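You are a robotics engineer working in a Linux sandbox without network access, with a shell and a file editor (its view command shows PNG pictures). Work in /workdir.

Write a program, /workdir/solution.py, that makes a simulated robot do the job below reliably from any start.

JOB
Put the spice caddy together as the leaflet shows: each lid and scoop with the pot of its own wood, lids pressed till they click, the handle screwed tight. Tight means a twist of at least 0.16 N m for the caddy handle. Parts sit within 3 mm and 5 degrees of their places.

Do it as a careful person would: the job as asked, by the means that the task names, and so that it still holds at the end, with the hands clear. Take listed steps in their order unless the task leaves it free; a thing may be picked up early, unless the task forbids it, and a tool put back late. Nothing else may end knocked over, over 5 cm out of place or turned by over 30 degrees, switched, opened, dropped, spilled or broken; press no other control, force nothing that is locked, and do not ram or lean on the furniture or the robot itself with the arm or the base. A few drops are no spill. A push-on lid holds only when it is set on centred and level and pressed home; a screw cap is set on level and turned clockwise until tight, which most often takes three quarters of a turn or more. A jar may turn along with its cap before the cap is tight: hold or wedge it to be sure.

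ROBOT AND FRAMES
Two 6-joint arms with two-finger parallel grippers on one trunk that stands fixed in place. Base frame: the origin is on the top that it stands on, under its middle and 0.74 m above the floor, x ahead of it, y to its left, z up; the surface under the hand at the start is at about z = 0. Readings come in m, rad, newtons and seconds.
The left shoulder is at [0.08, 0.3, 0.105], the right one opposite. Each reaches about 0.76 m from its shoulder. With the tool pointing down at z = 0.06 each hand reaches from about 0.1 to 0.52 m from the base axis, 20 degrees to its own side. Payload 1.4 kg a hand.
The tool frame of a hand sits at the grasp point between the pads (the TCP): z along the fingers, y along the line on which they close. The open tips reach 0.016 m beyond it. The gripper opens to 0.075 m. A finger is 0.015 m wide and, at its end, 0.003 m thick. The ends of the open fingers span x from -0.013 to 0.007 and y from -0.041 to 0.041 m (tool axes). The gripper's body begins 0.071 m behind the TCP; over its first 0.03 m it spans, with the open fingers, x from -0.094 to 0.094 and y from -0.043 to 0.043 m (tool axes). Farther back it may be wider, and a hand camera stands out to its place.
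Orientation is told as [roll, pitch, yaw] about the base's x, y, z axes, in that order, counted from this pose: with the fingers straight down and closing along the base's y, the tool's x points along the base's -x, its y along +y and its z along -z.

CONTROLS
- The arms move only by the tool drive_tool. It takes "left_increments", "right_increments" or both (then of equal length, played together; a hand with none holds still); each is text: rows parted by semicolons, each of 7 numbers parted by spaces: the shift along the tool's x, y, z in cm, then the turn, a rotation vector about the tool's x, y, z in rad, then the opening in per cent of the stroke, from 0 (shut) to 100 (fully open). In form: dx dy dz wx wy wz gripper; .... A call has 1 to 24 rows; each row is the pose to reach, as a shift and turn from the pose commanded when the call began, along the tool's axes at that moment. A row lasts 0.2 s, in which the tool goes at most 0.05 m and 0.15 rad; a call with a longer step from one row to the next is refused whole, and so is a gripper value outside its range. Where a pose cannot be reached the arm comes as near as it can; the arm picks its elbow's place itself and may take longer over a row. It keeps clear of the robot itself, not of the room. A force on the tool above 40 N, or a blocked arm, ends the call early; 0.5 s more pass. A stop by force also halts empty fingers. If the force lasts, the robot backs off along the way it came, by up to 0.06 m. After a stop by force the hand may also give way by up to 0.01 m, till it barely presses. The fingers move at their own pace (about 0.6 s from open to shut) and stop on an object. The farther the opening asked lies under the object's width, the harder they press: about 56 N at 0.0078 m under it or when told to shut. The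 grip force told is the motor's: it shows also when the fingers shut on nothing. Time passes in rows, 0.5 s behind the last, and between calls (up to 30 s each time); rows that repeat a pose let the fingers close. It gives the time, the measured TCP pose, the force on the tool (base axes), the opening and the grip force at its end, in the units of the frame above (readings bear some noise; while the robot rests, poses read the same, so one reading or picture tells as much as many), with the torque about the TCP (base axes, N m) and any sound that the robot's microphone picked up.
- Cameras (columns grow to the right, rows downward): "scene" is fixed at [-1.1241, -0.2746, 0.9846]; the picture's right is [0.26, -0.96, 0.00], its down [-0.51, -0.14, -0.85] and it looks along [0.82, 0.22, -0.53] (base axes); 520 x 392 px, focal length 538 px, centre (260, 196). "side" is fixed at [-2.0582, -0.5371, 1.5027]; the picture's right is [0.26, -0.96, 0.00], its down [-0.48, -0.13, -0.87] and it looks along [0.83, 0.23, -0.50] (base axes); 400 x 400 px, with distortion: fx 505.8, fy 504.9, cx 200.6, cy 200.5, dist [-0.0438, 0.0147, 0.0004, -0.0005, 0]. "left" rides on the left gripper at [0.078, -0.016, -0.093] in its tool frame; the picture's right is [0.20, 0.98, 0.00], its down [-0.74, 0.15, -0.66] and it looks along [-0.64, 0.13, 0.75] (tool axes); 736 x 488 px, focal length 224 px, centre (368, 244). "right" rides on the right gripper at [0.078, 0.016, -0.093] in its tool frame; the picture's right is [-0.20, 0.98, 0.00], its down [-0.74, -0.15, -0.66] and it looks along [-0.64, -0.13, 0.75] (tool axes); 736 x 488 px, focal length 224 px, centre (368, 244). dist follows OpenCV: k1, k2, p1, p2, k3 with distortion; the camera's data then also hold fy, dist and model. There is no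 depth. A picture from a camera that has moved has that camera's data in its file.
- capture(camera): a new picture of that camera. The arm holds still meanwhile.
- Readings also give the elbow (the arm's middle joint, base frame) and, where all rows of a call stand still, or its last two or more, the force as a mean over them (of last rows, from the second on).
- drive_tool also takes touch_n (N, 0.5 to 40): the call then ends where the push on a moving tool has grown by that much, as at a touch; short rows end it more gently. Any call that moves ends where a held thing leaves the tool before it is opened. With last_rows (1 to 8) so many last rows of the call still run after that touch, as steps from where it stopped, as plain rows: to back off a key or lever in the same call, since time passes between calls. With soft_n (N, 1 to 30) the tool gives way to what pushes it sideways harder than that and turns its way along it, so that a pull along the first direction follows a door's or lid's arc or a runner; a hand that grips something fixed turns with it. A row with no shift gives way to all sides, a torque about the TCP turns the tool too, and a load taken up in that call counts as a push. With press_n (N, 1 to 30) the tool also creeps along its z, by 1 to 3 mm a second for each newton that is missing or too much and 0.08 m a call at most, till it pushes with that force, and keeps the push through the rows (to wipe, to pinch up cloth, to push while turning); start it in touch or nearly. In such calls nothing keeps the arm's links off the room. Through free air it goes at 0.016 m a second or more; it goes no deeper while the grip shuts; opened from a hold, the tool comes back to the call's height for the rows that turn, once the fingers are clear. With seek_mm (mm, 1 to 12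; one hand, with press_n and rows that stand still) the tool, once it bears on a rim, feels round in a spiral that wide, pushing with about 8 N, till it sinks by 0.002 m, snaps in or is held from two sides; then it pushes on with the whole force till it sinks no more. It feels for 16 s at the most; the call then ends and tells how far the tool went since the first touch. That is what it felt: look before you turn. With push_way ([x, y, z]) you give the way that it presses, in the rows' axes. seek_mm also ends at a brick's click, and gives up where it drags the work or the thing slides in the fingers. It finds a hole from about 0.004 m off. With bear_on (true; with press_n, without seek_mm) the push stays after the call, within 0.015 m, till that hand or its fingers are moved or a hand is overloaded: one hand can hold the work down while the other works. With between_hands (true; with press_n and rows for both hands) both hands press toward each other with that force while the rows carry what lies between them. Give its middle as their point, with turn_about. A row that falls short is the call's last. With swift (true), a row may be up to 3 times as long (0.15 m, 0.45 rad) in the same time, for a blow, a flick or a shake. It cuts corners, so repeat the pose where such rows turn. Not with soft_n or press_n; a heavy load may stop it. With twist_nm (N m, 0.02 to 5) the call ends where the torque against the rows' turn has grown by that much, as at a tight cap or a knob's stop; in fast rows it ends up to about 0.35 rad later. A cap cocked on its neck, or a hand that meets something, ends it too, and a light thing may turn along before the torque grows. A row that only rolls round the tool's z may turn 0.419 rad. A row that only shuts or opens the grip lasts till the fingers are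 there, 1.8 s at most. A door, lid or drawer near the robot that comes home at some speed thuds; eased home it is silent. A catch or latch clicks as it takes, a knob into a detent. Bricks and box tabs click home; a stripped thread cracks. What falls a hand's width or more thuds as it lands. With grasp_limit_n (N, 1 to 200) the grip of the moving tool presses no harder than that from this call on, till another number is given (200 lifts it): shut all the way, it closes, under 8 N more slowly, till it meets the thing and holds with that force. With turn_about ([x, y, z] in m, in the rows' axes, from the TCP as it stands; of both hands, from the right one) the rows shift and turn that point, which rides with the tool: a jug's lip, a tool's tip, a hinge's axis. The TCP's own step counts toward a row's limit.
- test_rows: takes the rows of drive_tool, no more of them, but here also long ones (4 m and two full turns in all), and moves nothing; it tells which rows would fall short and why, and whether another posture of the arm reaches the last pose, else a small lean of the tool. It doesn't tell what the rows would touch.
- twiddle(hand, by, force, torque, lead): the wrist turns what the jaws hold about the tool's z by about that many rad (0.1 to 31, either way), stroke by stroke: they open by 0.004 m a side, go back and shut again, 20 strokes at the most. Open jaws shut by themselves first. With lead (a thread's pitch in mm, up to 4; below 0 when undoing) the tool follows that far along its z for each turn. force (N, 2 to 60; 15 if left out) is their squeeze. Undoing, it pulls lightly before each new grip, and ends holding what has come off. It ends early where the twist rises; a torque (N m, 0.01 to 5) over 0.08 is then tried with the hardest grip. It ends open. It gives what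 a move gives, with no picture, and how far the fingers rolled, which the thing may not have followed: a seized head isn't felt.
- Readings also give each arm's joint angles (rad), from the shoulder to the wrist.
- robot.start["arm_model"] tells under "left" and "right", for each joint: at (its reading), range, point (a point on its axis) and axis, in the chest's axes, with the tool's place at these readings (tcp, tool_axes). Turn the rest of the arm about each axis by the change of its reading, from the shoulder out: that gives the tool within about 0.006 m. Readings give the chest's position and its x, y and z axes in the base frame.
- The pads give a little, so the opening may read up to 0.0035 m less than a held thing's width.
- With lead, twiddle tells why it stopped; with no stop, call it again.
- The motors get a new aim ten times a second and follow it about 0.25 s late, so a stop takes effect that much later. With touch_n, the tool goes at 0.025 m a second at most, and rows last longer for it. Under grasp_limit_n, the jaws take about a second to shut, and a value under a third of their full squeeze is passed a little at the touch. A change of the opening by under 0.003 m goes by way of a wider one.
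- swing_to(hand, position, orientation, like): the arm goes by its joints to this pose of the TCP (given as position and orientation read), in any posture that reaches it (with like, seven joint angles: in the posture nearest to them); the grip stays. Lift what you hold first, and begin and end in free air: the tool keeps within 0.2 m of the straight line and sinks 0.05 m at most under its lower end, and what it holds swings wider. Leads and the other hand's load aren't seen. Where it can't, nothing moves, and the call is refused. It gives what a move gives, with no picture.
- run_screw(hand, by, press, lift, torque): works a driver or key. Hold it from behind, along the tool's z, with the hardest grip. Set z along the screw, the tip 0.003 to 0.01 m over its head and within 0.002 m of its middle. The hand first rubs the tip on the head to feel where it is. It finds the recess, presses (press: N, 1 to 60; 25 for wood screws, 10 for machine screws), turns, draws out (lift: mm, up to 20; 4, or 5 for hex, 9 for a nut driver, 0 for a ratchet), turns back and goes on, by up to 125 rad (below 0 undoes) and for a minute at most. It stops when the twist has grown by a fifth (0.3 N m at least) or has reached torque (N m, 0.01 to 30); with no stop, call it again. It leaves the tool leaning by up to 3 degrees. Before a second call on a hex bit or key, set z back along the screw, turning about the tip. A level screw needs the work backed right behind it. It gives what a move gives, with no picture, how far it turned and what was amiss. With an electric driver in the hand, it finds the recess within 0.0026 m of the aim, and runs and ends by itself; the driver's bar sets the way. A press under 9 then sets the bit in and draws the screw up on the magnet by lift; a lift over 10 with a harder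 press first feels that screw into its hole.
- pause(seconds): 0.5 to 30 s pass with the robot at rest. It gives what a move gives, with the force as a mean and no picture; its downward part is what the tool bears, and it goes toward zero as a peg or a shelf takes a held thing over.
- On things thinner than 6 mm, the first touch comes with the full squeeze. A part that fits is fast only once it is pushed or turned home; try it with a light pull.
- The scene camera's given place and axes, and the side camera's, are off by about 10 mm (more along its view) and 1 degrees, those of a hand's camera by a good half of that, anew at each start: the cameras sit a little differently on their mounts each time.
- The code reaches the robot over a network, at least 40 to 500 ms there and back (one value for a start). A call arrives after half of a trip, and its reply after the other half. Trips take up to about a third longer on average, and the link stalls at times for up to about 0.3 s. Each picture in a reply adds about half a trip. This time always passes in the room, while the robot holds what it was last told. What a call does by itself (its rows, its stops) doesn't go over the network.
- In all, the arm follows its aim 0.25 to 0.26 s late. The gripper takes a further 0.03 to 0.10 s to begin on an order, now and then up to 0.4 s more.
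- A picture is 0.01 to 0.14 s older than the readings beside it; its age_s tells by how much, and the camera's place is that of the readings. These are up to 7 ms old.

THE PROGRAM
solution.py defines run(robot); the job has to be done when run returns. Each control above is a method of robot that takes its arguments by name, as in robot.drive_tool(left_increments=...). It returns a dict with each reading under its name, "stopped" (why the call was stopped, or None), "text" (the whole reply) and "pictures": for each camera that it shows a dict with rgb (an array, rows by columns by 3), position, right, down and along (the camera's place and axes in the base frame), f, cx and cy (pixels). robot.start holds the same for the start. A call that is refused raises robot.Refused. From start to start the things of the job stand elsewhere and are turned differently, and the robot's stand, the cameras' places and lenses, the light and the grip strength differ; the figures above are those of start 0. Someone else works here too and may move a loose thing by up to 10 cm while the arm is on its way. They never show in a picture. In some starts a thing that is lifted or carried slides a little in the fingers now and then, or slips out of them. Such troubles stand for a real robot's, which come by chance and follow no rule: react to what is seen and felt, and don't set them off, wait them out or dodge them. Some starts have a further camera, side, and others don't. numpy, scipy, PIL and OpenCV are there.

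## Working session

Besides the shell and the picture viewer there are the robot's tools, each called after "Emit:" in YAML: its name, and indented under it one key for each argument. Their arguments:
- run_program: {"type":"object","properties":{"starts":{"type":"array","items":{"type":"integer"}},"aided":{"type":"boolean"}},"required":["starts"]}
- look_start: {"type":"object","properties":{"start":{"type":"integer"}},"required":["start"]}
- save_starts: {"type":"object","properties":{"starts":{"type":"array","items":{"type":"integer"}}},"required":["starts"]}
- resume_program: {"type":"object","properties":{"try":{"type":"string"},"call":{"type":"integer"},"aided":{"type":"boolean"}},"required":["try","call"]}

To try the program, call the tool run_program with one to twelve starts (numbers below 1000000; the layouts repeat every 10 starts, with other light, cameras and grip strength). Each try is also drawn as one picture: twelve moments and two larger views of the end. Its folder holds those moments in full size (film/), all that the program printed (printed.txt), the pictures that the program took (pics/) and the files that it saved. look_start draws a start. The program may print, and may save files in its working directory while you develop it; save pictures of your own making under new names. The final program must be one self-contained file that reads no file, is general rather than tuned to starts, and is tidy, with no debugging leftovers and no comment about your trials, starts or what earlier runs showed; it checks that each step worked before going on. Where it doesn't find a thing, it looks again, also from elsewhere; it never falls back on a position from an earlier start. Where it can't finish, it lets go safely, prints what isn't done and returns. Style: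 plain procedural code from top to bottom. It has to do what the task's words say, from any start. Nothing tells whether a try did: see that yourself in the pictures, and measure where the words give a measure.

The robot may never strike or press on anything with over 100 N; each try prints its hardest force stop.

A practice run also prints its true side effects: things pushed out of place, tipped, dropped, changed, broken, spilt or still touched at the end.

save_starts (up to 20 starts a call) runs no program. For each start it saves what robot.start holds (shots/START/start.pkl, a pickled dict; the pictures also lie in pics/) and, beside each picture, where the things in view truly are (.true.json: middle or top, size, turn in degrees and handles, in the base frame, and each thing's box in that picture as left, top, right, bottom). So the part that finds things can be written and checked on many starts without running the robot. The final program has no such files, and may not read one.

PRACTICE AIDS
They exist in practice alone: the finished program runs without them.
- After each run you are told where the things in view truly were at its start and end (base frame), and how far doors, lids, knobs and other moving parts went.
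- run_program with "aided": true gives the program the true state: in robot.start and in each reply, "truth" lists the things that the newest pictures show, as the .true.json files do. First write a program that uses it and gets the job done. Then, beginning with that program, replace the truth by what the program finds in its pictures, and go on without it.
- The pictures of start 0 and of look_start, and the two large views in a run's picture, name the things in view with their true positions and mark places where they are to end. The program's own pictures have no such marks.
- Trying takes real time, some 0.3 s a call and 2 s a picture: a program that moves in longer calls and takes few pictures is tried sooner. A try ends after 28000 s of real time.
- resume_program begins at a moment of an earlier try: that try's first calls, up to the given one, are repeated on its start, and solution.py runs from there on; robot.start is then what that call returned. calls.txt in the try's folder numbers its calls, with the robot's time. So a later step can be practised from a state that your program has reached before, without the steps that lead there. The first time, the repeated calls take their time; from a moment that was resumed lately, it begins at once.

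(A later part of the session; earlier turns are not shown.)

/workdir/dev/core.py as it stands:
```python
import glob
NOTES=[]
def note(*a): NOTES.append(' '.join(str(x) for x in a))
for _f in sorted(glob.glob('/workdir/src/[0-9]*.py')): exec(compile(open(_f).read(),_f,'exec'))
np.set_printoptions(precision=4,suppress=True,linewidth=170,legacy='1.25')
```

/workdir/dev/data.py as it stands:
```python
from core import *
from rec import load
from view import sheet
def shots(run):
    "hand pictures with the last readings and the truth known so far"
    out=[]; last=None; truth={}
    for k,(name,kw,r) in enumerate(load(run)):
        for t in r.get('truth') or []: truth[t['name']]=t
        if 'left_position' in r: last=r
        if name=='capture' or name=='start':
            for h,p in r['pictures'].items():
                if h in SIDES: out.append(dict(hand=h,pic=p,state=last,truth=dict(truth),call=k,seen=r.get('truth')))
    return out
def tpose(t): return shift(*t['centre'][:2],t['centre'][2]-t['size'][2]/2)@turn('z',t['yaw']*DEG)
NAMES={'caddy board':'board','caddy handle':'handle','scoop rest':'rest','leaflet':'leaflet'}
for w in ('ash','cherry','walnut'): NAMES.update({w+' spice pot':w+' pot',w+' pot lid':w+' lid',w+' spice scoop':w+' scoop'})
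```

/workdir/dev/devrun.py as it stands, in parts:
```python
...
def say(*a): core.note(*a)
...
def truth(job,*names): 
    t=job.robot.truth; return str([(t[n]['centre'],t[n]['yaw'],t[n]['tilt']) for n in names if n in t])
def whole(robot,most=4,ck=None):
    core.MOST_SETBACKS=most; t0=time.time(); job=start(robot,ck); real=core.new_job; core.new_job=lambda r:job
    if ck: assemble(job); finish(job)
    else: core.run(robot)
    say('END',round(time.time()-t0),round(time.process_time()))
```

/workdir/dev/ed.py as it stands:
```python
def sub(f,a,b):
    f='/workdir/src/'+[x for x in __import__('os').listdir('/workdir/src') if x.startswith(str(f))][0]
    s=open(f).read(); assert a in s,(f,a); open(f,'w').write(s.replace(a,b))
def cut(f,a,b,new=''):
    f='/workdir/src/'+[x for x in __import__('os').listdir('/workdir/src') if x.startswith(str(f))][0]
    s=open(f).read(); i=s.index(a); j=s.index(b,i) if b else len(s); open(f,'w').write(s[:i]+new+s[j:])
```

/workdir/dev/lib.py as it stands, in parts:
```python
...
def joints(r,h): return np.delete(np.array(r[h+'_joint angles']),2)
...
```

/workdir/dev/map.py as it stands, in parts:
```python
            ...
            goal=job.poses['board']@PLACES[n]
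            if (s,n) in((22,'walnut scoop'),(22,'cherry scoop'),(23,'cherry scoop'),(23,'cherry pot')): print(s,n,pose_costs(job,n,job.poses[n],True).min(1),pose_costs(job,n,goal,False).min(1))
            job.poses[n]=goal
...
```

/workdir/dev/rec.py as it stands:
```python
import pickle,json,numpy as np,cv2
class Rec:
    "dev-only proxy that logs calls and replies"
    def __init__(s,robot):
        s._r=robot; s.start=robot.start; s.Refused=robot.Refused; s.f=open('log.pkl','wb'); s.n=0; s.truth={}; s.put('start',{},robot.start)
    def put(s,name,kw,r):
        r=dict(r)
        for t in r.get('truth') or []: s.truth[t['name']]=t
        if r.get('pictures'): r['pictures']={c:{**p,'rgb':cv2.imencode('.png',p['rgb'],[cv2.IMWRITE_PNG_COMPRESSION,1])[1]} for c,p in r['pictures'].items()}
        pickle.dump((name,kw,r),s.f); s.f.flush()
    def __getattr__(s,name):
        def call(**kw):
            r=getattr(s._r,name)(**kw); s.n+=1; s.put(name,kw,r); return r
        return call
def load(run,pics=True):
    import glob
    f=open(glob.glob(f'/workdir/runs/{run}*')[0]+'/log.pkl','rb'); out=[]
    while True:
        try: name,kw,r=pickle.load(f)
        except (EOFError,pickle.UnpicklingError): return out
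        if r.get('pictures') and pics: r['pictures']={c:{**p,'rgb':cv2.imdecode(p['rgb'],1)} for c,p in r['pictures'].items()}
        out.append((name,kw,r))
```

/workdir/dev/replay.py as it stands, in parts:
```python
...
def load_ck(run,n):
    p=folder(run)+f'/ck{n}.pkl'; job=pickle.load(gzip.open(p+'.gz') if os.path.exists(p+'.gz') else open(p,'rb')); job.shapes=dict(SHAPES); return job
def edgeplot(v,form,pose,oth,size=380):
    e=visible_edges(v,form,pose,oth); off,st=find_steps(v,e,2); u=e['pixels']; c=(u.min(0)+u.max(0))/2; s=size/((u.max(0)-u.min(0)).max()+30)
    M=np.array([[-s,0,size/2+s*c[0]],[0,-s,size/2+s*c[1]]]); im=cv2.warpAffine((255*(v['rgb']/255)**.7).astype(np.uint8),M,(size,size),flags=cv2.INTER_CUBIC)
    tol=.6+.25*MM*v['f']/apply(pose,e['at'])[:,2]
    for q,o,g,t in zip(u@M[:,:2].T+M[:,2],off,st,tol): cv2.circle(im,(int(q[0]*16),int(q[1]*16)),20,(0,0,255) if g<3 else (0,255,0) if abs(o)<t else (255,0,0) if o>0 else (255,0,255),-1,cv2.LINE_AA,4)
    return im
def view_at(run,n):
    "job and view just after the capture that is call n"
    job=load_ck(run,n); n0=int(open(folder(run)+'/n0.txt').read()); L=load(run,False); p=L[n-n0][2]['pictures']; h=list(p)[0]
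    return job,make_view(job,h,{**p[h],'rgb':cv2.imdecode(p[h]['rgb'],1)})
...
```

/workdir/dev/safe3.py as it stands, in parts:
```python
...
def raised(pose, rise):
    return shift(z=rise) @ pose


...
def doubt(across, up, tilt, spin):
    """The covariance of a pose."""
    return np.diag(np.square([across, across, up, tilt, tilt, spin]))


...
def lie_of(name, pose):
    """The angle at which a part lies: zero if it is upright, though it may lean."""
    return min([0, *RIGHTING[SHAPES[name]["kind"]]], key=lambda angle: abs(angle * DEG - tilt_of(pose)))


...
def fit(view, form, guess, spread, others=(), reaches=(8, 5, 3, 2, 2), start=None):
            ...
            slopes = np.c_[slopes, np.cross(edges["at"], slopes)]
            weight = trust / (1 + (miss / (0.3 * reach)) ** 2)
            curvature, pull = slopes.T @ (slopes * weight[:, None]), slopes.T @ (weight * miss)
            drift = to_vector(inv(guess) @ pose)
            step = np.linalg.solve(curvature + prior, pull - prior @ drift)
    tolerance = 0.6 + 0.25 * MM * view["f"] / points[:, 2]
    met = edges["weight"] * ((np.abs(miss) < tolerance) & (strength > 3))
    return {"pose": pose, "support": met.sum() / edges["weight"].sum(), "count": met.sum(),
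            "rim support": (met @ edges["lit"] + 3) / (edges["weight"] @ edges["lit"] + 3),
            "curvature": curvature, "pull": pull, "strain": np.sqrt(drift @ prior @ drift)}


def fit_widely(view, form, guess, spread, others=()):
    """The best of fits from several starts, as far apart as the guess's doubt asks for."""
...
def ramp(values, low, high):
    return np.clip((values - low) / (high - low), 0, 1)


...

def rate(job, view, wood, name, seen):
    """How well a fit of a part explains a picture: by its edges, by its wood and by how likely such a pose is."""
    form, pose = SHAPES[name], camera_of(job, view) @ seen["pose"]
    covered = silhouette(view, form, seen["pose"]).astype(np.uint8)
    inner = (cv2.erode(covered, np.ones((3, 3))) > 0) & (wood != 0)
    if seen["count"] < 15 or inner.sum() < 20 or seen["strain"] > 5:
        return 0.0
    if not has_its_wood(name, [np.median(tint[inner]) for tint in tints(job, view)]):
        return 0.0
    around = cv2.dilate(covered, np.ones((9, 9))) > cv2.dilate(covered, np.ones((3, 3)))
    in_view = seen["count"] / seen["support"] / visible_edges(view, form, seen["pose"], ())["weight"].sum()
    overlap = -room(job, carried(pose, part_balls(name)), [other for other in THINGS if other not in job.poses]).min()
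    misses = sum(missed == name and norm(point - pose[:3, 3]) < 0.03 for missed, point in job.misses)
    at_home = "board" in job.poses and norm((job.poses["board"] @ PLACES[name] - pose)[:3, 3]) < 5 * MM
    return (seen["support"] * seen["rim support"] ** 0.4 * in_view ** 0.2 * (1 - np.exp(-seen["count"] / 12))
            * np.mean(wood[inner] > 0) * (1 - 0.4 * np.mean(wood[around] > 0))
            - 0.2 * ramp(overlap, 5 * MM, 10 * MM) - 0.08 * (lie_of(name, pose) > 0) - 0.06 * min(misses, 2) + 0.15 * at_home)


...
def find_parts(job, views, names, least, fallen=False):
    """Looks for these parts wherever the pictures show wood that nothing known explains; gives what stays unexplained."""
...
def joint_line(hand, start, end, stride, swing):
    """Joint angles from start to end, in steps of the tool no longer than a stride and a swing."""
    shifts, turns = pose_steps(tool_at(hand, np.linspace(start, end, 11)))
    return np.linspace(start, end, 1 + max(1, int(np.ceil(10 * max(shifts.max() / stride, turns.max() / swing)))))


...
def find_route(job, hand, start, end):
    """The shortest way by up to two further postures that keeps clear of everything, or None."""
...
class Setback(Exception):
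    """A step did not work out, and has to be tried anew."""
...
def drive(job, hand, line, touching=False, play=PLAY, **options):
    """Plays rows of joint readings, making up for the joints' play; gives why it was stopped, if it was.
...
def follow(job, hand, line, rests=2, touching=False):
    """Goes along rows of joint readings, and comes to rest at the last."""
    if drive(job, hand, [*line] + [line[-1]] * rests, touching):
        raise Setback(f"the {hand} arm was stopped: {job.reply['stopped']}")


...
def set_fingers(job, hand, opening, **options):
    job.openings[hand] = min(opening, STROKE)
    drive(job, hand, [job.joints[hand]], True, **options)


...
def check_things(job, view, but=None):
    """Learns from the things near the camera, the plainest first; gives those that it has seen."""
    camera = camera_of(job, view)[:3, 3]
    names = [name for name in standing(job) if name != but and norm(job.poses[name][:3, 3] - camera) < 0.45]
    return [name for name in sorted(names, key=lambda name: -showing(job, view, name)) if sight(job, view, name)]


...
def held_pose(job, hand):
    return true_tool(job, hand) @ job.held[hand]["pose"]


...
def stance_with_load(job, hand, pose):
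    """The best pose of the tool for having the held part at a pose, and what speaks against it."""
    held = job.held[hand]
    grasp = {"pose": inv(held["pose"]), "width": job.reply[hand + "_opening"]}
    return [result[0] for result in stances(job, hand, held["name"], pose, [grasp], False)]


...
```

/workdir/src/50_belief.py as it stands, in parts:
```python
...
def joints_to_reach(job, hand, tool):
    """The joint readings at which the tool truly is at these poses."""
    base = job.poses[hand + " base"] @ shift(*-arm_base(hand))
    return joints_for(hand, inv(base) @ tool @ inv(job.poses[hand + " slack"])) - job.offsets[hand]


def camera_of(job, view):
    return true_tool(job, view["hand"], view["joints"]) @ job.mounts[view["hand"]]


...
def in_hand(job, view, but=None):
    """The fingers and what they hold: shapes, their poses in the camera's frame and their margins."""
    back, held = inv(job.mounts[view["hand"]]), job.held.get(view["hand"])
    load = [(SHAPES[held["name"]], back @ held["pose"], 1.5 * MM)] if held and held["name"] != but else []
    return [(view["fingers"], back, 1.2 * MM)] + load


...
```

View /workdir/pics/m.png

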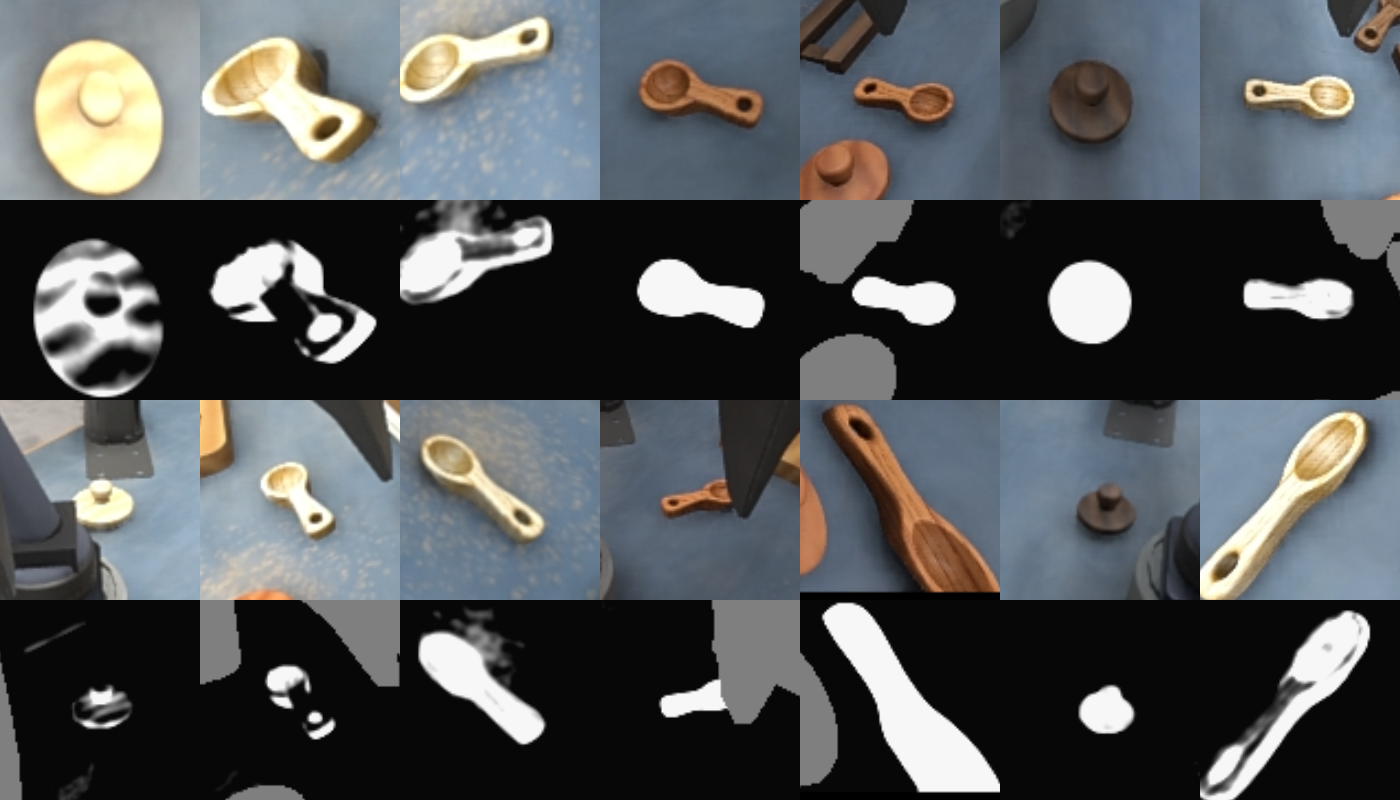

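```bash
cd /workdir/dev && export OMP_NUM_THREADS=1 OPENBLAS_NUM_THREADS=1 && python - <<'E'
from replay import *
ims=[]
for run,calls in (('033_start146',(274,276,279,285,294,296,299,305)),('033_start144',(257,259,277,279,282,339,341,344))):
    for c in calls:
        try: job,v=view_at(run,c)
        except Exception as e: print(c,e); continue
        n='cherry pot'
        if n in job.poses: P=inv(camera_of(job,v))@job.poses[n]
        elif job.held: P=inv(job.mounts['left'])@job.held['left']['pose']
        else:
            j2=load_ck(run,c+2); P=inv(camera_of(job,v))@j2.poses[n]
        s=fit_widely(v,SHAPES[n],P,doubt(.004,.004,.05,.05),in_hand(job,v,n))
        im=edgeplot(v,SHAPES[n],s['pose'],in_hand(job,v,n),340); cv2.putText(im,f'{run[-3:]} {c}',(5,20),0,.6,(255,255,255),2); ims.append(im[...,::-1])
while len(ims)%4: ims.append(ims[0]*0)
cv2.imwrite('/workdir/pics/m.png',np.vstack([np.hstack(ims[i:i+4]) for i in range(0,len(ims),4)]))
E
```

```text
(no output)
```

View /workdir/pics/m.png

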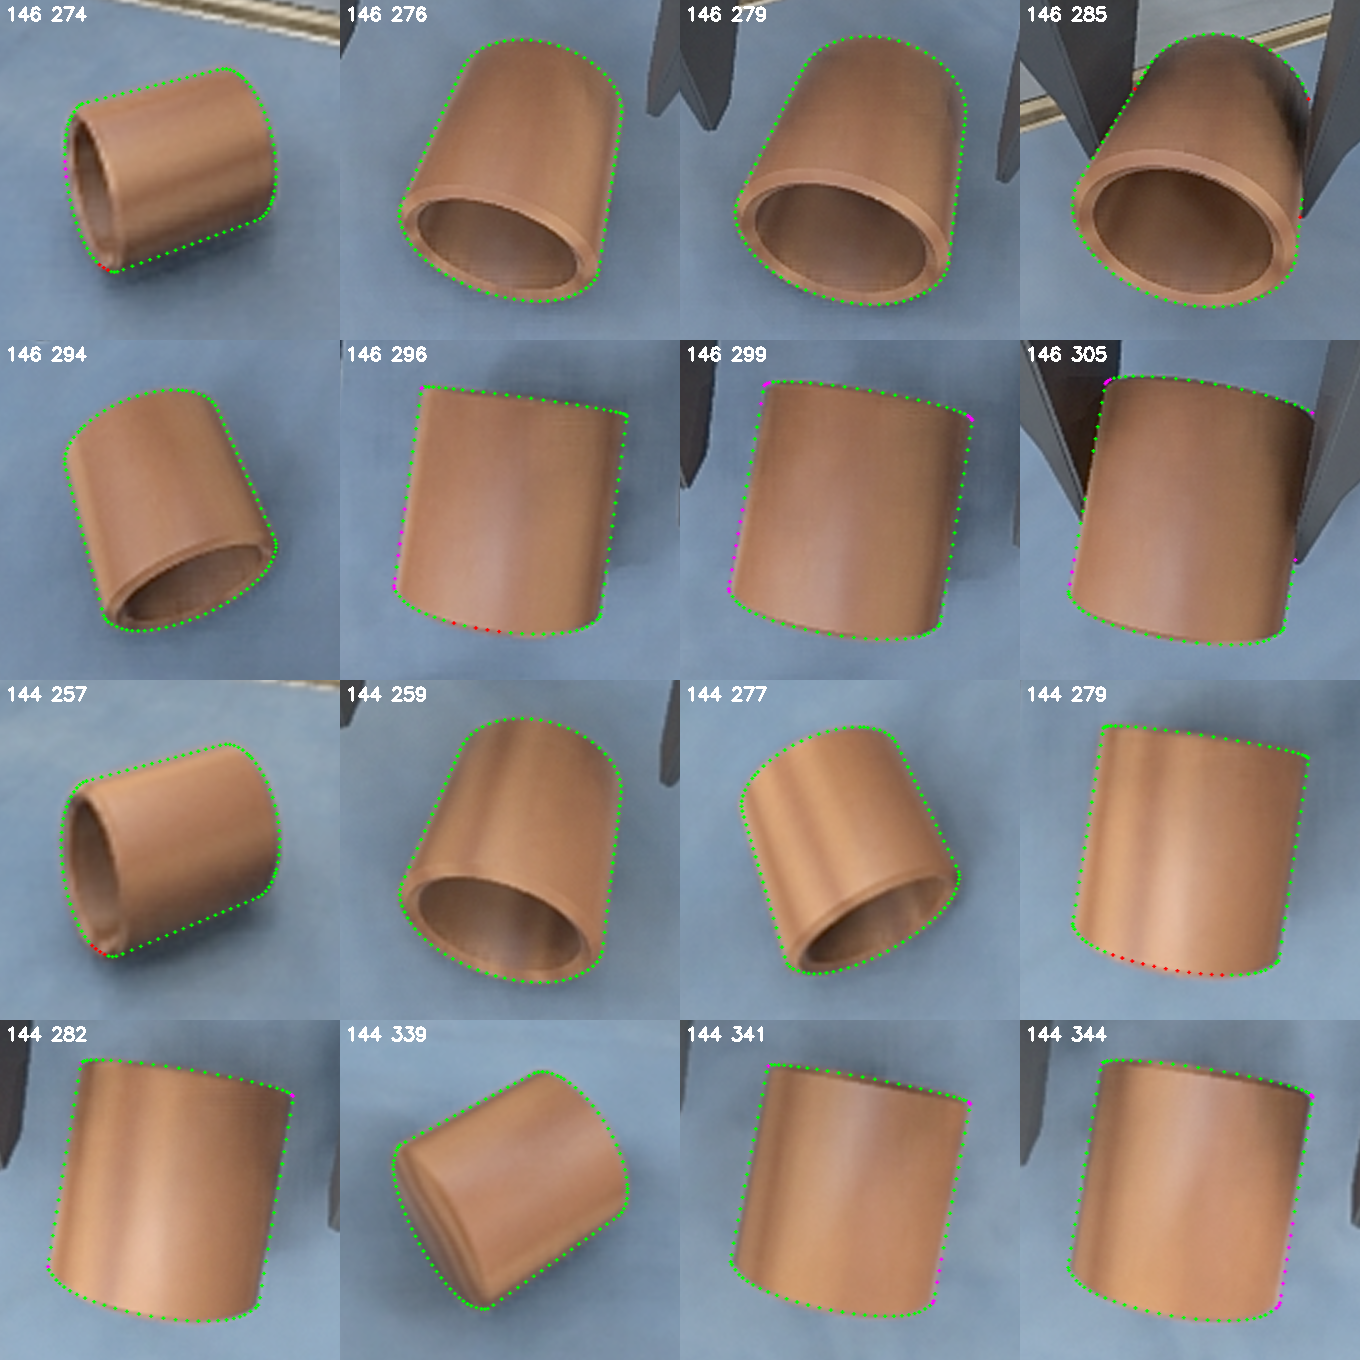

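```bash
cd /workdir/dev && export OMP_NUM_THREADS=1 OPENBLAS_NUM_THREADS=1 && python - <<'E'
from ed import *
sub(40,'''            "rim support": (met @ edges["lit"] + 3) / (edges["weight"] @ edges["lit"] + 3),
''','''            "rim count": met @ edges["lit"], "rim support": (met @ edges["lit"] + 3) / (edges["weight"] @ edges["lit"] + 3),
''')
sub(60,'''    at_home =''','''    tipped = (lie_of(name, pose) > 0) * ramp(seen["rim count"] * seen["rim support"], 8, 0)  # a rim tells a pot's ends apart
    at_home =''')
sub(60,'''- 0.08 * (lie_of(name, pose) > 0) -''','''- 0.08 * tipped -''')
E
cat > t1.py <<'E'
from replay import *
import core
real=core.rate
def rate(job,view,wood,name,seen):
    s=real(job,view,wood,name,seen); P=camera_of(job,view)@seen['pose']
    if s>.5 and 'pot' in name: print('    ',name,round(s,2),'axis',P[:3,2].round(1),round(seen['support'],2),round(seen['rim count'],1),round(seen['rim support'],2))
    return s
core.rate=rate
for run,calls in (('033_start146',(274,294,314,334,354,374,394)),('033_start144',(257,277,297,318,339)),('033_start141',(67,))):
    for c in calls:
        job,v=view_at(run,c); print(run,c); job.refitted=[]; check_things(job,v); find_parts(job,[v],['cherry pot'],.8,True)
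E
python t1.py
```

```text
033_start146 274
     cherry pot 0.87 axis [ 0.7  0.7 -0. ] 0.97 0.0 1.0
     cherry pot 0.9 axis [-0.7 -0.7 -0. ] 0.91 21.6 0.98
     cherry pot 0.84 axis [ 0.7  0.8 -0. ] 0.93 0.0 1.0
033_start146 294
     cherry pot 0.93 axis [ 0.7 -0.7 -0. ] 0.96 31.3 0.94
     cherry pot 0.92 axis [-0.7  0.7 -0. ] 1.0 0.0 1.0
033_start146 314
     cherry pot 0.92 axis [ 0.  0. -1.] 1.0 0.0 1.0
033_start146 334
     cherry pot 0.51 axis [-0.7 -0.7  0. ] 0.79 10.4 0.41
     cherry pot 0.91 axis [ 0.7  0.7 -0. ] 1.0 0.0 1.0
     cherry pot 0.54 axis [-0.7 -0.7  0. ] 0.8 10.9 0.43
033_start146 354
     cherry pot 0.58 axis [ 0.7 -0.7  0. ] 0.78 13.9 0.5
     cherry pot 0.92 axis [-0.7  0.7 -0. ] 1.0 0.0 1.0
     cherry pot 0.89 axis [-0.7  0.7 -0. ] 0.97 0.0 1.0
033_start146 374
     cherry pot 0.86 axis [-0. -0.  1.] 0.92 26.9 0.85
     cherry pot 0.56 axis [ 1.   0.3 -0. ] 0.71 0.0 1.0
     cherry pot 0.87 axis [-0.  0. -1.] 0.96 0.0 1.0
033_start146 394
     cherry pot 0.86 axis [-0.7 -0.7 -0. ] 0.87 34.0 0.99
     cherry pot 0.76 axis [ 0.7  0.7 -0. ] 0.85 0.0 1.0
     cherry pot 0.84 axis [-0.7 -0.7 -0. ] 0.85 33.6 0.98
033_start144 257
     cherry pot 0.85 axis [ 0.7  0.7 -0. ] 0.94 0.0 1.0
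     cherry pot 0.85 axis [-0.7 -0.7 -0. ] 0.88 23.7 0.94
     cherry pot 0.89 axis [ 0.7  0.7 -0. ] 0.98 0.0 1.0
033_start144 277
     cherry pot 0.92 axis [-0.7  0.7 -0. ] 1.0 0.0 1.0
     cherry pot 0.92 axis [ 0.7 -0.7 -0. ] 0.96 31.9 0.89
     cherry pot 0.92 axis [ 0.7 -0.7 -0. ] 0.96 31.9 0.89
033_start144 297
     cherry pot 0.91 axis [ 0.  0. -1.] 1.0 0.0 1.0
033_start144 318
     cherry pot 0.56 axis [-0.7 -0.7  0. ] 0.8 13.2 0.44
     cherry pot 0.92 axis [ 0.7  0.7 -0. ] 1.0 0.0 1.0
033_start144 339
     cherry pot 0.68 axis [-0.7  0.7  0. ] 0.85 16.3 0.57
     cherry pot 0.92 axis [ 0.7 -0.7 -0. ] 1.0 0.0 1.0
     cherry pot 0.68 axis [-0.7  0.7  0. ] 0.85 16.5 0.57
033_start141 67
     cherry pot 0.9 axis [-0.7 -0.7  0. ] 1.0 0.0 1.0
     cherry pot 0.88 axis [ 0.7  0.7 -0. ] 0.98 0.0 1.0
```

```bash
cd /workdir/dev && export OMP_NUM_THREADS=1 OPENBLAS_NUM_THREADS=1 && python - <<'E'
from ed import *
sub(60,'''    tipped = (lie_of(name, pose) > 0) * ramp(seen["rim count"] * seen["rim support"], 8, 0)  # a rim tells a pot's ends apart
''','''    mouth = form["kind"] == "pot" and seen["rim count"] > 10 and seen["rim support"] > 0.7  # only that tells a pot's ends apart
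''')
sub(60,'''            - 0.2 * ramp(overlap, 5 * MM, 10 * MM) - 0.08 * tipped - 0.06 * min(misses, 2) + 0.15 * at_home)''','''            - 0.2 * ramp(overlap, 5 * MM, 10 * MM) - 0.08 * (lie_of(name, pose) > 0) - 0.06 * min(misses, 2)
            + 0.15 * at_home + 0.12 * mouth * fallen)''')
sub(60,'def rate(job, view, wood, name, seen):','def rate(job, view, wood, name, seen):')
sub(60,' + 0.12 * mouth * fallen)',' + 0.12 * mouth)')
E
python t1.py | awk '/^033/{if(h)print h,b; h=$0; m=0; next} $3>m{m=$3;b=$0} END{print h,b}'; cat sb.py | head -40
```

```text
033_start146 274      cherry pot 0.94 axis [-0.7 -0.7 -0. ] 0.91 21.6 0.98
033_start146 294      cherry pot 0.97 axis [ 0.7 -0.7 -0. ] 0.96 31.3 0.94
033_start146 314      cherry pot 0.92 axis [ 0.  0. -1.] 1.0 0.0 1.0
033_start146 334      cherry pot 0.91 axis [ 0.7  0.7 -0. ] 1.0 0.0 1.0
033_start146 354      cherry pot 0.92 axis [-0.7  0.7 -0. ] 1.0 0.0 1.0
033_start146 374      cherry pot 0.98 axis [-0. -0.  1.] 0.92 26.9 0.85
033_start146 394      cherry pot 0.9 axis [-0.7 -0.7 -0. ] 0.87 34.0 0.99
033_start144 257      cherry pot 0.89 axis [-0.7 -0.7 -0. ] 0.88 23.7 0.94
033_start144 277      cherry pot 0.96 axis [ 0.7 -0.7 -0. ] 0.96 31.9 0.89
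033_start144 297      cherry pot 0.91 axis [ 0.  0. -1.] 1.0 0.0 1.0
033_start144 318      cherry pot 0.92 axis [ 0.7  0.7 -0. ] 1.0 0.0 1.0
033_start144 339      cherry pot 0.92 axis [ 0.7 -0.7 -0. ] 1.0 0.0 1.0
033_start141 67      cherry pot 0.9 axis [-0.7 -0.7  0. ] 1.0 0.0 1.0
"survey bench: python sb.py run_start ... ; redoes take_stock offline from the first pictures"
from replay import *
import time,core
def setup(run):
    N=open(folder(run)+'/notes.txt').read().splitlines(); n=int([l for l in N if 'STEP' in l][0].split()[0]); L=load(run,False)[:n+1]; T={}; views=[]
    dec=lambda p:{**p,'rgb':cv2.imdecode(p['rgb'],1)}
    job=new_job(type('R',(),{'start':L[0][2]}))
    for i,(name,kw,r) in enumerate(L):
        for t in r.get('truth') or []:
            if t['name'] in NAMES: T[NAMES[t['name']]]=t
        if 'left_opening' in r: job.reply=r
        for h,p in (r.get('pictures') or {}).items():
            if h in SIDES and name in('start','capture'): views.append(dict(make_view(job,h,dec(p)),call=i))
    for h in SIDES:
        own=[v for v in views if v['hand']==h]; measure_mount(job,h,own); measure_table_colour(job,h,own); job.joints[h]=own[-1]['joints']
    return job,views,T
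def errs(job,T):
    o=[]
    for k in THINGS:
        if k not in job.poses: o.append(k+' MISSING'); continue
        if k not in T or k=='leaflet': continue
        e=apply(inv(job.poses[k]),T[k]['centre'])[:2]*1e3
        if norm(e)>20: o.append(f'{k} {e.round()}')
    return o
def crop(job,v,name,pose=None,size=250):
    P=inv(camera_of(job,v))@job.poses[name] if pose is None else pose
    return edgeplot(v,SHAPES[name],P,in_the_way(job,v,name),size)
RUNS=[os.path.basename(d) for d in sorted(glob.glob('/workdir/runs/02[248]_*'))]
if __name__=='__main__':
    for run in [r for r in RUNS if len(sys.argv)<2 or r[-2:] in sys.argv[1:]]:
        t0=time.time(); job,views,T=setup(run); NOTES.clear(); take_stock(job,views,[])
        print(run[-2:],errs(job,T),[x for x in NOTES if 'weeded' in x],round(time.time()-t0),flush=True)
```

```bash
cd /workdir/dev && cat > dropt.py <<'E'
"dev: let parts go in mid-air on their way, then see the job through"
from devrun import *
from data import NAMES
BACK={v:k for k,v in NAMES.items()}
def dropt(robot,todo,most=8):
    real=core.carry; todo=list(todo); rng=np.random.default_rng()
    def carry(job,hand,pose,rise):
        name=job.held[hand]['name']
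        if name in todo:
            todo.remove(name); tool,cost=stance_with_load(job,hand,pose); route=find_route(job,hand,job.joints[hand],joints_to_reach(job,hand,raised(tool,rise)))
            line=np.vstack([joint_line(hand,a,b,.035,.12) for a,b in zip(route,route[1:])])[1:]; k=max(1,int(len(line)*rng.uniform(.1,.7)))
            follow(job,hand,line[:k],0); job.openings[hand]=min(STROKE,job.reply[hand+'_opening']+.012); drive(job,hand,line[k:k+2]); set_fingers(job,hand,0)
            job.robot.pause(seconds=2); job.robot.capture(camera='scene'); say('DROPPED',name,held_pose(job,hand)[:3,3],truth(job,BACK[name])); raise Setback('test drop')
        return real(job,hand,pose,rise)
    core.carry=carry; whole(robot,most)
E
cat > ../solution.py <<'E'
import sys; sys.path.insert(0,'/workdir/dev')
from dropt import *
def run(robot): dropt(robot,['handle','cherry pot','walnut lid','ash lid','cherry lid','walnut scoop','ash scoop'])
E
```

```text
(no output)
```

Emit:
run_program:
  starts: [142,145,147,149]
  aided: true

```text
start 142: the program ran to its end; ended at 1151 s after 691 calls; force stops 0; side effects: none; picture: runs/034_start142/film.png
truly, at the start (base frame, m): caddy board middle [0.253, 0.122, 0.017], turned 153.0 degrees; ash spice pot middle [0.352, 0.512, 0.025], turned -99.0 degrees; ash spice scoop middle [0.185, -0.263, 0.007], turned 20.0 degrees; cherry spice pot middle [0.316, 0.341, 0.025], turned 3.0 degrees; cherry spice scoop middle [0.175, -0.204, 0.007], turned -178.0 degrees; walnut spice pot middle [0.452, 0.354, 0.025], turned -175.0 degrees; walnut spice scoop middle [0.492, -0.306, 0.007], turned -71.0 degrees; ash pot lid middle [0.348, -0.342, 0.016], turned 21.0 degrees; cherry pot lid middle [0.454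, -0.044, 0.016], turned -133.0 degrees; walnut pot lid middle [0.447, -0.171, 0.016], turned 19.0 degrees; caddy handle middle [0.262, 0.48, 0.056], turned 7.0 degrees; scoop rest middle [0.293, -0.158, 0.007], turned -115.0 degrees; leaflet middle [0.611, 0.113, 0.133], turned -89.0 degrees; oiled scoop middle [0.341, -0.643, 0.024], turned 0.0 degrees; oiled spoon middle [0.158, -0.631, 0.02], turned 0.0 degrees
truly, at the end (base frame, m): caddy board middle [0.254, 0.123, 0.017], turned 152.0 degrees; ash spice pot middle [0.303, 0.045, 0.036], turned -174.0 degrees; ash spice scoop middle [0.351, 0.138, 0.024], turned 153.0 degrees; cherry spice pot middle [0.233, 0.083, 0.036], turned -145.0 degrees; cherry spice scoop middle [0.28, 0.175, 0.024], turned 152.0 degrees; walnut spice pot middle [0.161, 0.119, 0.036], turned 126.0 degrees; walnut spice scoop middle [0.21, 0.211, 0.024], turned 151.0 degrees; ash pot lid middle [0.303, 0.045, 0.071], turned 91.0 degrees; cherry pot lid middle [0.233, 0.083, 0.071], turned -56.0 degrees; walnut pot lid middle [0.161, 0.119, 0.071], turned 51.0 degrees; caddy handle middle [0.257, 0.13, 0.076], turned -173.0 degrees; scoop rest middle [0.293, -0.158, 0.007], turned -115.0 degrees; oiled spoon middle [0.158, -0.631, 0.02], turned 0.0 degrees; oiled scoop middle [0.341, -0.643, 0.024], turned 0.0 degrees; oiled spoon middle [0.158, -0.7, 0.02], turned 0.0 degrees; oiled spoon rest middle [0.162, -0.735, 0.007], turned -90.0 degrees
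Trying again: test drop.
Trying again: test drop.
Trying again: test drop.
Trying again: test drop.
Trying again: test drop.
Trying again: test drop.
Trying again: test drop.
The caddy is put together.

start 145: the program ran to its end; ended at 1266 s after 625 calls; force stops 0; side effects: none; picture: runs/034_start145/film.png
truly, at the start (base frame, m): caddy board middle [0.383, 0.206, 0.017], turned 102.0 degrees; ash spice pot middle [0.283, 0.549, 0.025], turned 169.0 degrees; ash spice scoop middle [0.416, -0.243, 0.007], turned -36.0 degrees; cherry spice pot middle [0.217, 0.422, 0.025], turned 103.0 degrees; cherry spice scoop middle [0.277, 0.016, 0.007], turned -167.0 degrees; walnut spice pot middle [0.506, 0.478, 0.025], turned -23.0 degrees; walnut spice scoop middle [0.197, -0.221, 0.007], turned 80.0 degrees; ash pot lid middle [0.162, -0.012, 0.016], turned -130.0 degrees; cherry pot lid middle [0.431, 0.002, 0.016], turned 93.0 degrees; walnut pot lid middle [0.423, -0.099, 0.016], turned 11.0 degrees; caddy handle middle [0.228, 0.314, 0.056], turned 77.0 degrees; scoop rest middle [0.321, -0.111, 0.007], turned -89.0 degrees; oiled scoop middle [0.341, -0.543, 0.024], turned 0.0 degrees; oiled spoon middle [0.158, -0.531, 0.02], turned 0.0 degrees; oiled scoop middle [0.341, -0.634, 0.024], turned 0.0 degrees; oiled scoop rest middle [0.336, -0.635, 0.007], turned -90.0 degrees
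truly, at the end (base frame, m): caddy board middle [0.382, 0.206, 0.017], turned 102.0 degrees; ash spice pot middle [0.352, 0.118, 0.036], turned 45.0 degrees; ash spice scoop middle [0.455, 0.14, 0.024], turned 102.0 degrees; cherry spice pot middle [0.336, 0.197, 0.036], turned 78.0 degrees; cherry spice scoop middle [0.439, 0.218, 0.024], turned 103.0 degrees; walnut spice pot middle [0.32, 0.276, 0.036], turned -12.0 degrees; walnut spice scoop middle [0.422, 0.297, 0.024], turned 102.0 degrees; ash pot lid middle [0.352, 0.118, 0.071], turned -66.0 degrees; cherry pot lid middle [0.336, 0.197, 0.071], turned 42.0 degrees; walnut pot lid middle [0.32, 0.276, 0.071], turned 36.0 degrees; caddy handle middle [0.389, 0.208, 0.076], turned 38.0 degrees; oiled spoon middle [0.158, -0.531, 0.02], turned 0.0 degrees; oiled scoop middle [0.341, -0.543, 0.024], turned 0.0 degrees; oiled spoon middle [0.158, -0.6, 0.02], turned 0.0 degrees; scoop rest middle [0.321, -0.111, 0.007], turned -89.0 degrees; oiled spoon rest middle [0.162, -0.635, 0.007], turned -90.0 degrees
Trying again: test drop.
Trying again: test drop.
Trying again: test drop.
Trying again: test drop.
Trying again: test drop.
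Trying again: test drop.
Trying again: the cherry scoop is not where it was.
Trying again: test drop.
The caddy is put together.

start 147: the program ran to its end; ended at 1153 s after 696 calls; force stops 0; side effects: none; picture: runs/034_start147/film.png
truly, at the start (base frame, m): caddy board middle [0.332, 0.231, 0.017], turned -93.0 degrees; ash spice pot middle [0.352, 0.689, 0.025], turned 32.0 degrees; ash spice scoop middle [0.493, -0.194, 0.007], turned -43.0 degrees; cherry spice pot middle [0.454, 0.43, 0.025], turned 52.0 degrees; cherry spice scoop middle [0.186, 0.035, 0.007], turned -180.0 degrees; walnut spice pot middle [0.261, 0.423, 0.025], turned -1.0 degrees; walnut spice scoop middle [0.197, -0.181, 0.007], turned -165.0 degrees; ash pot lid middle [0.572, -0.058, 0.016], turned -165.0 degrees; cherry pot lid middle [0.189, 0.098, 0.016], turned 176.0 degrees; walnut pot lid middle [0.378, 0.027, 0.016], turned -66.0 degrees; caddy handle middle [0.162, 0.234, 0.056], turned 94.0 degrees; leaflet middle [0.607, 0.248, 0.133], turned -91.0 degrees; oiled scoop middle [0.341, -0.543, 0.024], turned 0.0 degrees; scoop rest middle [0.266, -0.08, 0.007], turned -90.0 degrees; oiled spoon middle [0.158, -0.531, 0.02], turned 0.0 degrees; oiled scoop middle [0.341, -0.634, 0.024], turned 0.0 degrees
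truly, at the end (base frame, m): caddy board middle [0.332, 0.231, 0.017], turned -92.0 degrees; ash spice pot middle [0.382, 0.309, 0.036], turned -15.0 degrees; ash spice scoop middle [0.277, 0.314, 0.024], turned -94.0 degrees; cherry spice pot middle [0.379, 0.23, 0.036], turned 23.0 degrees; cherry spice scoop middle [0.274, 0.232, 0.024], turned -92.0 degrees; walnut spice pot middle [0.376, 0.15, 0.036], turned -4.0 degrees; walnut spice scoop middle [0.271, 0.154, 0.024], turned -92.0 degrees; ash pot lid middle [0.382, 0.309, 0.071], turned 163.0 degrees; cherry pot lid middle [0.379, 0.23, 0.071], turned 33.0 degrees; walnut pot lid middle [0.376, 0.15, 0.071], turned -44.0 degrees; caddy handle middle [0.325, 0.232, 0.076], turned 148.0 degrees; oiled spoon middle [0.158, -0.531, 0.02], turned 0.0 degrees; oiled scoop middle [0.341, -0.543, 0.024], turned 0.0 degrees; oiled spoon middle [0.158, -0.6, 0.02], turned 0.0 degrees; oiled spoon rest middle [0.162, -0.635, 0.007], turned -90.0 degrees; oiled scoop middle [0.341, -0.634, 0.024], turned 0.0 degrees
Trying again: test drop.
Trying again: the cherry pot is not where it was.
Trying again: test drop.
Trying again: test drop.
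Trying again: test drop.
Trying again: test drop.
Trying again: test drop.
Trying again: test drop.
Trying again: the walnut scoop does not sit in its place.
The caddy is put together.

start 149: the program ran to its end; ended at 1873 s after 961 calls; force stops 1, the hardest at 40 N; side effects: none; picture: runs/034_start149/film.png
truly, at the start (base frame, m): caddy board middle [0.239, 0.179, 0.017], turned 94.0 degrees; ash spice pot middle [0.221, 0.443, 0.025], turned 81.0 degrees; ash spice scoop middle [0.423, -0.329, 0.007], turned -162.0 degrees; cherry spice pot middle [0.548, 0.397, 0.025], turned -94.0 degrees; cherry spice scoop middle [0.312, -0.328, 0.007], turned 12.0 degrees; walnut spice pot middle [0.419, 0.33, 0.025], turned -78.0 degrees; walnut spice scoop middle [0.186, -0.15, 0.007], turned 18.0 degrees; ash pot lid middle [0.156, -0.033, 0.016], turned 167.0 degrees; cherry pot lid middle [0.414, 0.082, 0.016], turned 12.0 degrees; walnut pot lid middle [0.337, -0.129, 0.016], turned 95.0 degrees; caddy handle middle [0.492, 0.473, 0.056], turned 19.0 degrees; scoop rest middle [0.266, -0.18, 0.007], turned -90.0 degrees; oiled scoop middle [0.341, -0.643, 0.024], turned 0.0 degrees; oiled spoon middle [0.158, -0.631, 0.02], turned 0.0 degrees; leaflet middle [0.6, 0.079, 0.133], turned -92.0 degrees
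truly, at the end (base frame, m): caddy board middle [0.241, 0.181, 0.017], turned 95.0 degrees; ash spice pot middle [0.202, 0.098, 0.036], turned 9.0 degrees; ash spice scoop middle [0.306, 0.106, 0.024], turned 95.0 degrees; cherry spice pot middle [0.195, 0.177, 0.036], turned -62.0 degrees; cherry spice scoop middle [0.298, 0.186, 0.024], turned 95.0 degrees; walnut spice pot middle [0.188, 0.257, 0.036], turned -44.0 degrees; walnut spice scoop middle [0.291, 0.267, 0.024], turned 96.0 degrees; ash pot lid middle [0.202, 0.098, 0.071], turned -178.0 degrees; cherry pot lid middle [0.195, 0.177, 0.071], turned -107.0 degrees; walnut pot lid middle [0.188, 0.257, 0.071], turned -109.0 degrees; caddy handle middle [0.249, 0.182, 0.076], turned 59.0 degrees; scoop rest middle [0.266, -0.18, 0.007], turned -90.0 degrees; oiled spoon middle [0.158, -0.631, 0.02], turned 0.0 degrees; oiled scoop middle [0.341, -0.643, 0.024], turned 0.0 degrees; oiled spoon middle [0.158, -0.7, 0.02], turned 0.0 degrees; oiled spoon rest middle [0.162, -0.735, 0.007], turned -90.0 degrees
Trying again: test drop.
Trying again: the left arm was stopped: stopped in row 10 (left hand): the held thing left the tool; the commanded pose is now the measured one.
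Trying again: test drop.
Trying again: the cherry pot is not where it was.
Trying again: the cherry pot is not to be found.
Trying again: the right hand does not get round the cherry pot.
Trying again: test drop.
Trying again: test drop.
Trying again: test drop.
Trying again: the walnut lid is not where it was.
Trying again: the left arm was stopped: stopped in row 6 (left hand): the force on the tool passed its limit at 40 N (the readings are from after the stop); the commanded pose is now the measured one.
Trying again: the walnut lid is not where it was.
Trying again: the left arm was stopped: stopped in row 7 (left hand): the held thing left the tool; the commanded pose is now the measured one.
Trying again: the right arm was stopped: stopped in row 1 (right hand): the held thing left the tool; the commanded pose is now the measured one.
Trying again: test drop.
Trying again: the ash scoop does not sit in its place.
Trying again: test drop.
The caddy is put together.
```

```bash
cd /workdir/runs && grep -h DROPPED 034*/notes.txt | cut -c1-130; grep -E "DROPPED|SETBACK|GIVE| plan |found |weeded|gripped [acw]" 034_start149/notes.txt | cut -c1-150 | awk '$1>24' | head -90
```

```text
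42 DROPPED handle [0.3 0.3 0.1] [([0.246, 0.416, 0.015], 67.0, 88)]
259 DROPPED cherry pot [0.2 0.2 0.1] [([0.171, 0.179, 0.046], -77.0, 90)]
356 DROPPED ash lid [ 0.4 -0.2  0.1] [([0.395, -0.219, 0.016], 46.0, 0)]
412 DROPPED cherry lid [0.3 0.  0.1] [([0.466, -0.127, 0.018], 157.0, 129)]
486 DROPPED walnut lid [ 0.2 -0.1  0.1] [([0.268, -0.066, 0.016], 52.0, 0)]
538 DROPPED ash scoop [ 0.2 -0.1  0.1] [([0.204, -0.146, 0.007], 78.0, 0)]
644 DROPPED walnut scoop [ 0.1 -0.1  0.2] [([0.151, -0.141, 0.007], -20.0, 0)]
41 DROPPED handle [0.3 0.3 0.1] [([0.237, 0.3, 0.056], 71.0, 0)]
240 DROPPED cherry pot [0.2 0.2 0. ] [([0.135, 0.112, 0.026], 28.0, 90)]
337 DROPPED ash lid [0.3 0.1 0.1] [([0.271, 0.051, 0.016], -110.0, 0)]
382 DROPPED cherry lid [0.3 0.1 0.2] [([0.268, 0.091, 0.016], 102.0, 0)]
432 DROPPED walnut lid [0.4 0.1 0.2] [([0.415, 0.035, 0.016], 22.0, 0)]
480 DROPPED ash scoop [ 0.2 -0.1  0. ] [([0.258, -0.1, 0.007], 32.0, 0)]
570 DROPPED walnut scoop [0.5 0.  0.1] [([0.457, -0.038, 0.007], -23.0, 0)]
41 DROPPED handle [0.2 0.2 0.1] [([0.18, 0.229, 0.056], 90.0, 0)]
243 DROPPED cherry pot [0.5 0.3 0.1] [([0.486, 0.389, 0.025], 9.0, 0)]
314 DROPPED ash lid [ 0.4 -0.   0.1] [([0.429, -0.032, 0.016], 118.0, 0)]
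372 DROPPED cherry lid [0.4 0.2 0.1] [([0.454, 0.075, 0.018], -68.0, 129)]
445 DROPPED walnut lid [0.4 0.1 0.1] [([0.375, 0.049, 0.016], -61.0, 0)]
495 DROPPED ash scoop [ 0.4 -0.1  0. ] [([0.459, -0.149, 0.007], -29.0, 0)]
596 DROPPED walnut scoop [0.3 0.  0.1] [([0.151, 0.004, 0.007], 40.0, 176)]
41 DROPPED handle [0.4 0.3 0.1] [([0.494, 0.277, 0.015], 143.0, 88)]
324 DROPPED cherry pot [0.2 0.2 0.1] [([0.175, 0.259, 0.042], -108.0, 69)]
535 DROPPED ash lid [0.2 0.1 0.1] [([0.181, -0.013, 0.016], 170.0, 0)]
584 DROPPED cherry lid [0.3 0.1 0.1] [([0.384, 0.08, 0.016], 12.0, 0)]
633 DROPPED walnut lid [0.2 0.1 0.1] [([0.049, 0.054, 0.025], 174.0, 56)]
777 DROPPED ash scoop [ 0.4 -0.1  0. ] [([0.432, -0.185, 0.007], -169.0, 0)]
921 DROPPED walnut scoop [0.3 0.1 0.1] [([0.324, 0.014, 0.007], 48.0, 0)]
41 DROPPED handle [0.4 0.3 0.1] [([0.494, 0.277, 0.015], 143.0, 88)]
41 SETBACK test drop
44 found handle 0.86 0.3 88
44 plan handle left 0 (array([26., 52.]), 0) 8.9 8.9 2.9 3.6 88
57 SETBACK the left arm was stopped: stopped in row 10 (left hand): the held thing left the tool; the commanded pose is now the measured one
85 weeded cherry pot
85 found cherry pot 0.81 0.47 0
91 found handle 0.82 0.18 88
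91 plan handle left 5 (array([22.1, 59.9]), 88) 16.0 10.0 0.2 3.7 88
111 found handle 0.92 0.28 88
111 plan handle left 0 (array([30., 56.]), 0) 6.7 6.7 0.2 3.5 88
130 plan handle left 5 direct 0.7 0.7 0.2 0.5 0
283 plan ash pot left 4 direct 0.2 0.2 0.0 0.0 0
291 gripped ash pot 0.0548 0.056 52.7
307 plan cherry pot left 18 direct 2.5 2.5 0.3 0.3 0
316 gripped cherry pot 0.0499 0.051 52.1
324 DROPPED cherry pot [0.2 0.2 0.1] [([0.175, 0.259, 0.042], -108.0, 69)]
324 SETBACK test drop
328 found cherry pot 0.62 0.38 90
328 plan cherry pot right 6 (array([38. , -6.5]), 90) inf 29.4 18.8 3.4 90
330 SETBACK the cherry pot is not where it was
385 SETBACK the cherry pot is not to be found
394 found cherry pot 0.65 0.37 90
394 plan cherry pot right 4 (array([43.8, 18.2]), 90) 31.3 30.7 13.0 3.4 90
405 SETBACK the right hand does not get round the cherry pot
407 plan cherry pot left 15 (array([27.8, 49.8]), 90) inf 16.8 6.8 3.4 90
417 gripped cherry pot 0.0495 0.051 53.2
429 found cherry pot 0.85 0.29 90
429 plan cherry pot left 4 (array([12.5, 52. ]), 90) inf 16.1 0.0 3.5 90
437 gripped cherry pot 0.0496 0.051 53.0
449 found cherry pot 0.94 0.23 90
449 plan cherry pot left 1 (array([29.4, 55.4]), 20) 7.1 7.1 0.1 3.4 90
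457 gripped cherry pot 0.0495 0.051 53.2
469 found cherry pot 1.06 0.29 0
469 plan cherry pot left 16 direct 0.8 0.8 0.0 0.3 0
477 gripped cherry pot 0.05 0.051 53.0
494 plan walnut pot left 4 direct 1.7 1.7 0.0 1.2 0
503 gripped walnut pot 0.0442 0.046 53.0
519 plan ash lid left 5 direct 0.6 0.6 0.0 0.5 0
527 gripped ash lid 0.0175 0.0184 52.8
535 DROPPED ash lid [0.2 0.1 0.1] [([0.181, -0.013, 0.016], 170.0, 0)]
535 SETBACK test drop
539 found ash lid 0.71 0.29 0
539 plan ash lid right 5 direct 1.0 1.0 0.0 0.5 0
548 gripped ash lid 0.0174 0.0184 53.1
567 plan cherry lid left 6 direct 1.5 1.5 0.1 1.2 0
576 gripped cherry lid 0.0173 0.0184 52.7
584 DROPPED cherry lid [0.3 0.1 0.1] [([0.384, 0.08, 0.016], 12.0, 0)]
584 SETBACK test drop
589 found cherry lid 0.92 0.29 0
589 plan cherry lid left 4 direct 1.9 1.9 0.3 1.2 0
597 gripped cherry lid 0.0175 0.0184 52.6
615 plan walnut lid right 8 direct 5.0 5.0 0.0 2.7 0
625 gripped walnut lid 0.0175 0.0184 52.6
633 DROPPED walnut lid [0.2 0.1 0.1] [([0.049, 0.054, 0.025], 174.0, 56)]
633 SETBACK test drop
670 found walnut lid 0.84 0.25 127
670 plan walnut lid left 14 (array([17.3, 44.7]), 127) inf 44.4 28.8 8.4 127
673 SETBACK the walnut lid is not where it was
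678 found walnut lid 0.76 0.31 127
678 plan walnut lid left 12 (array([17.3, 44.7]), 127) inf 29.0 11.9 8.4 127
687 SETBACK the left arm was stopped: stopped in row 6 (left hand): the force on the tool passed its limit at 40 N (the readings are from after the st
689 plan walnut lid left 12 (array([ 6.9, 52. ]), 127) inf 26.5 8.9 8.5 127
691 SETBACK the walnut lid is not where it was
696 found walnut lid 0.85 0.28 0
696 plan walnut lid left 0 (array([ 6., 52.]), 0) inf 13.1 4.9 2.8 0
706 gripped walnut lid 0.0176 0.0184 53.5
712 SETBACK the left arm was stopped: stopped in row 7 (left hand): the held thing left the tool; the commanded pose is now the measured one
717 found walnut lid 0.96 0.26 0
717 plan walnut lid left 4 direct 3.4 3.4 0.5 2.9 0
725 gripped walnut lid 0.0174 0.0184 53.2
744 plan ash scoop right 4 (array([38., -4.]), 0) inf 4.1 0.0 0.4 0
754 gripped ash scoop 0.0149 0.015 53.3
756 SETBACK the right arm was stopped: stopped in row 1 (right hand): the held thing left the tool; the commanded pose is now the measured one
761 found ash scoop 0.86 0.28 0
761 plan ash scoop right 5 (array([38., -4.]), 0) inf 4.8 0.5 0.4 0
769 gripped ash scoop 0.0144 0.015 53.5
777 DROPPED ash scoop [ 0.4 -0.1  0. ] [([0.432, -0.185, 0.007], -169.0, 0)]
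777 SETBACK test drop
782 found ash scoop 0.94 0.23 0
782 plan ash scoop right 26 (array([38., -4.]), 0) inf 5.6 1.0 0.4 0
790 gripped ash scoop 0.0281 0.03 54.1
800 plan ash scoop left 27 direct 1.0 1.0 0.1 0.4 0
812 gripped ash scoop 0.0276 0.03 53.1
834 SETBACK the ash scoop does not sit in its place
834 plan ash scoop left 27 direct 1.8 1.8 0.9 0.3 0
842 gripped ash scoop 0.0277 0.03 52.9
858 plan cherry scoop right 15 (array([14., -8.]), 0) 15.8 5.9 0.0 1.3 0
867 gripped cherry scoop 0.028 0.03 53.2
877 plan cherry scoop left 14 direct 2.3 2.3 0.1 1.3 0
```

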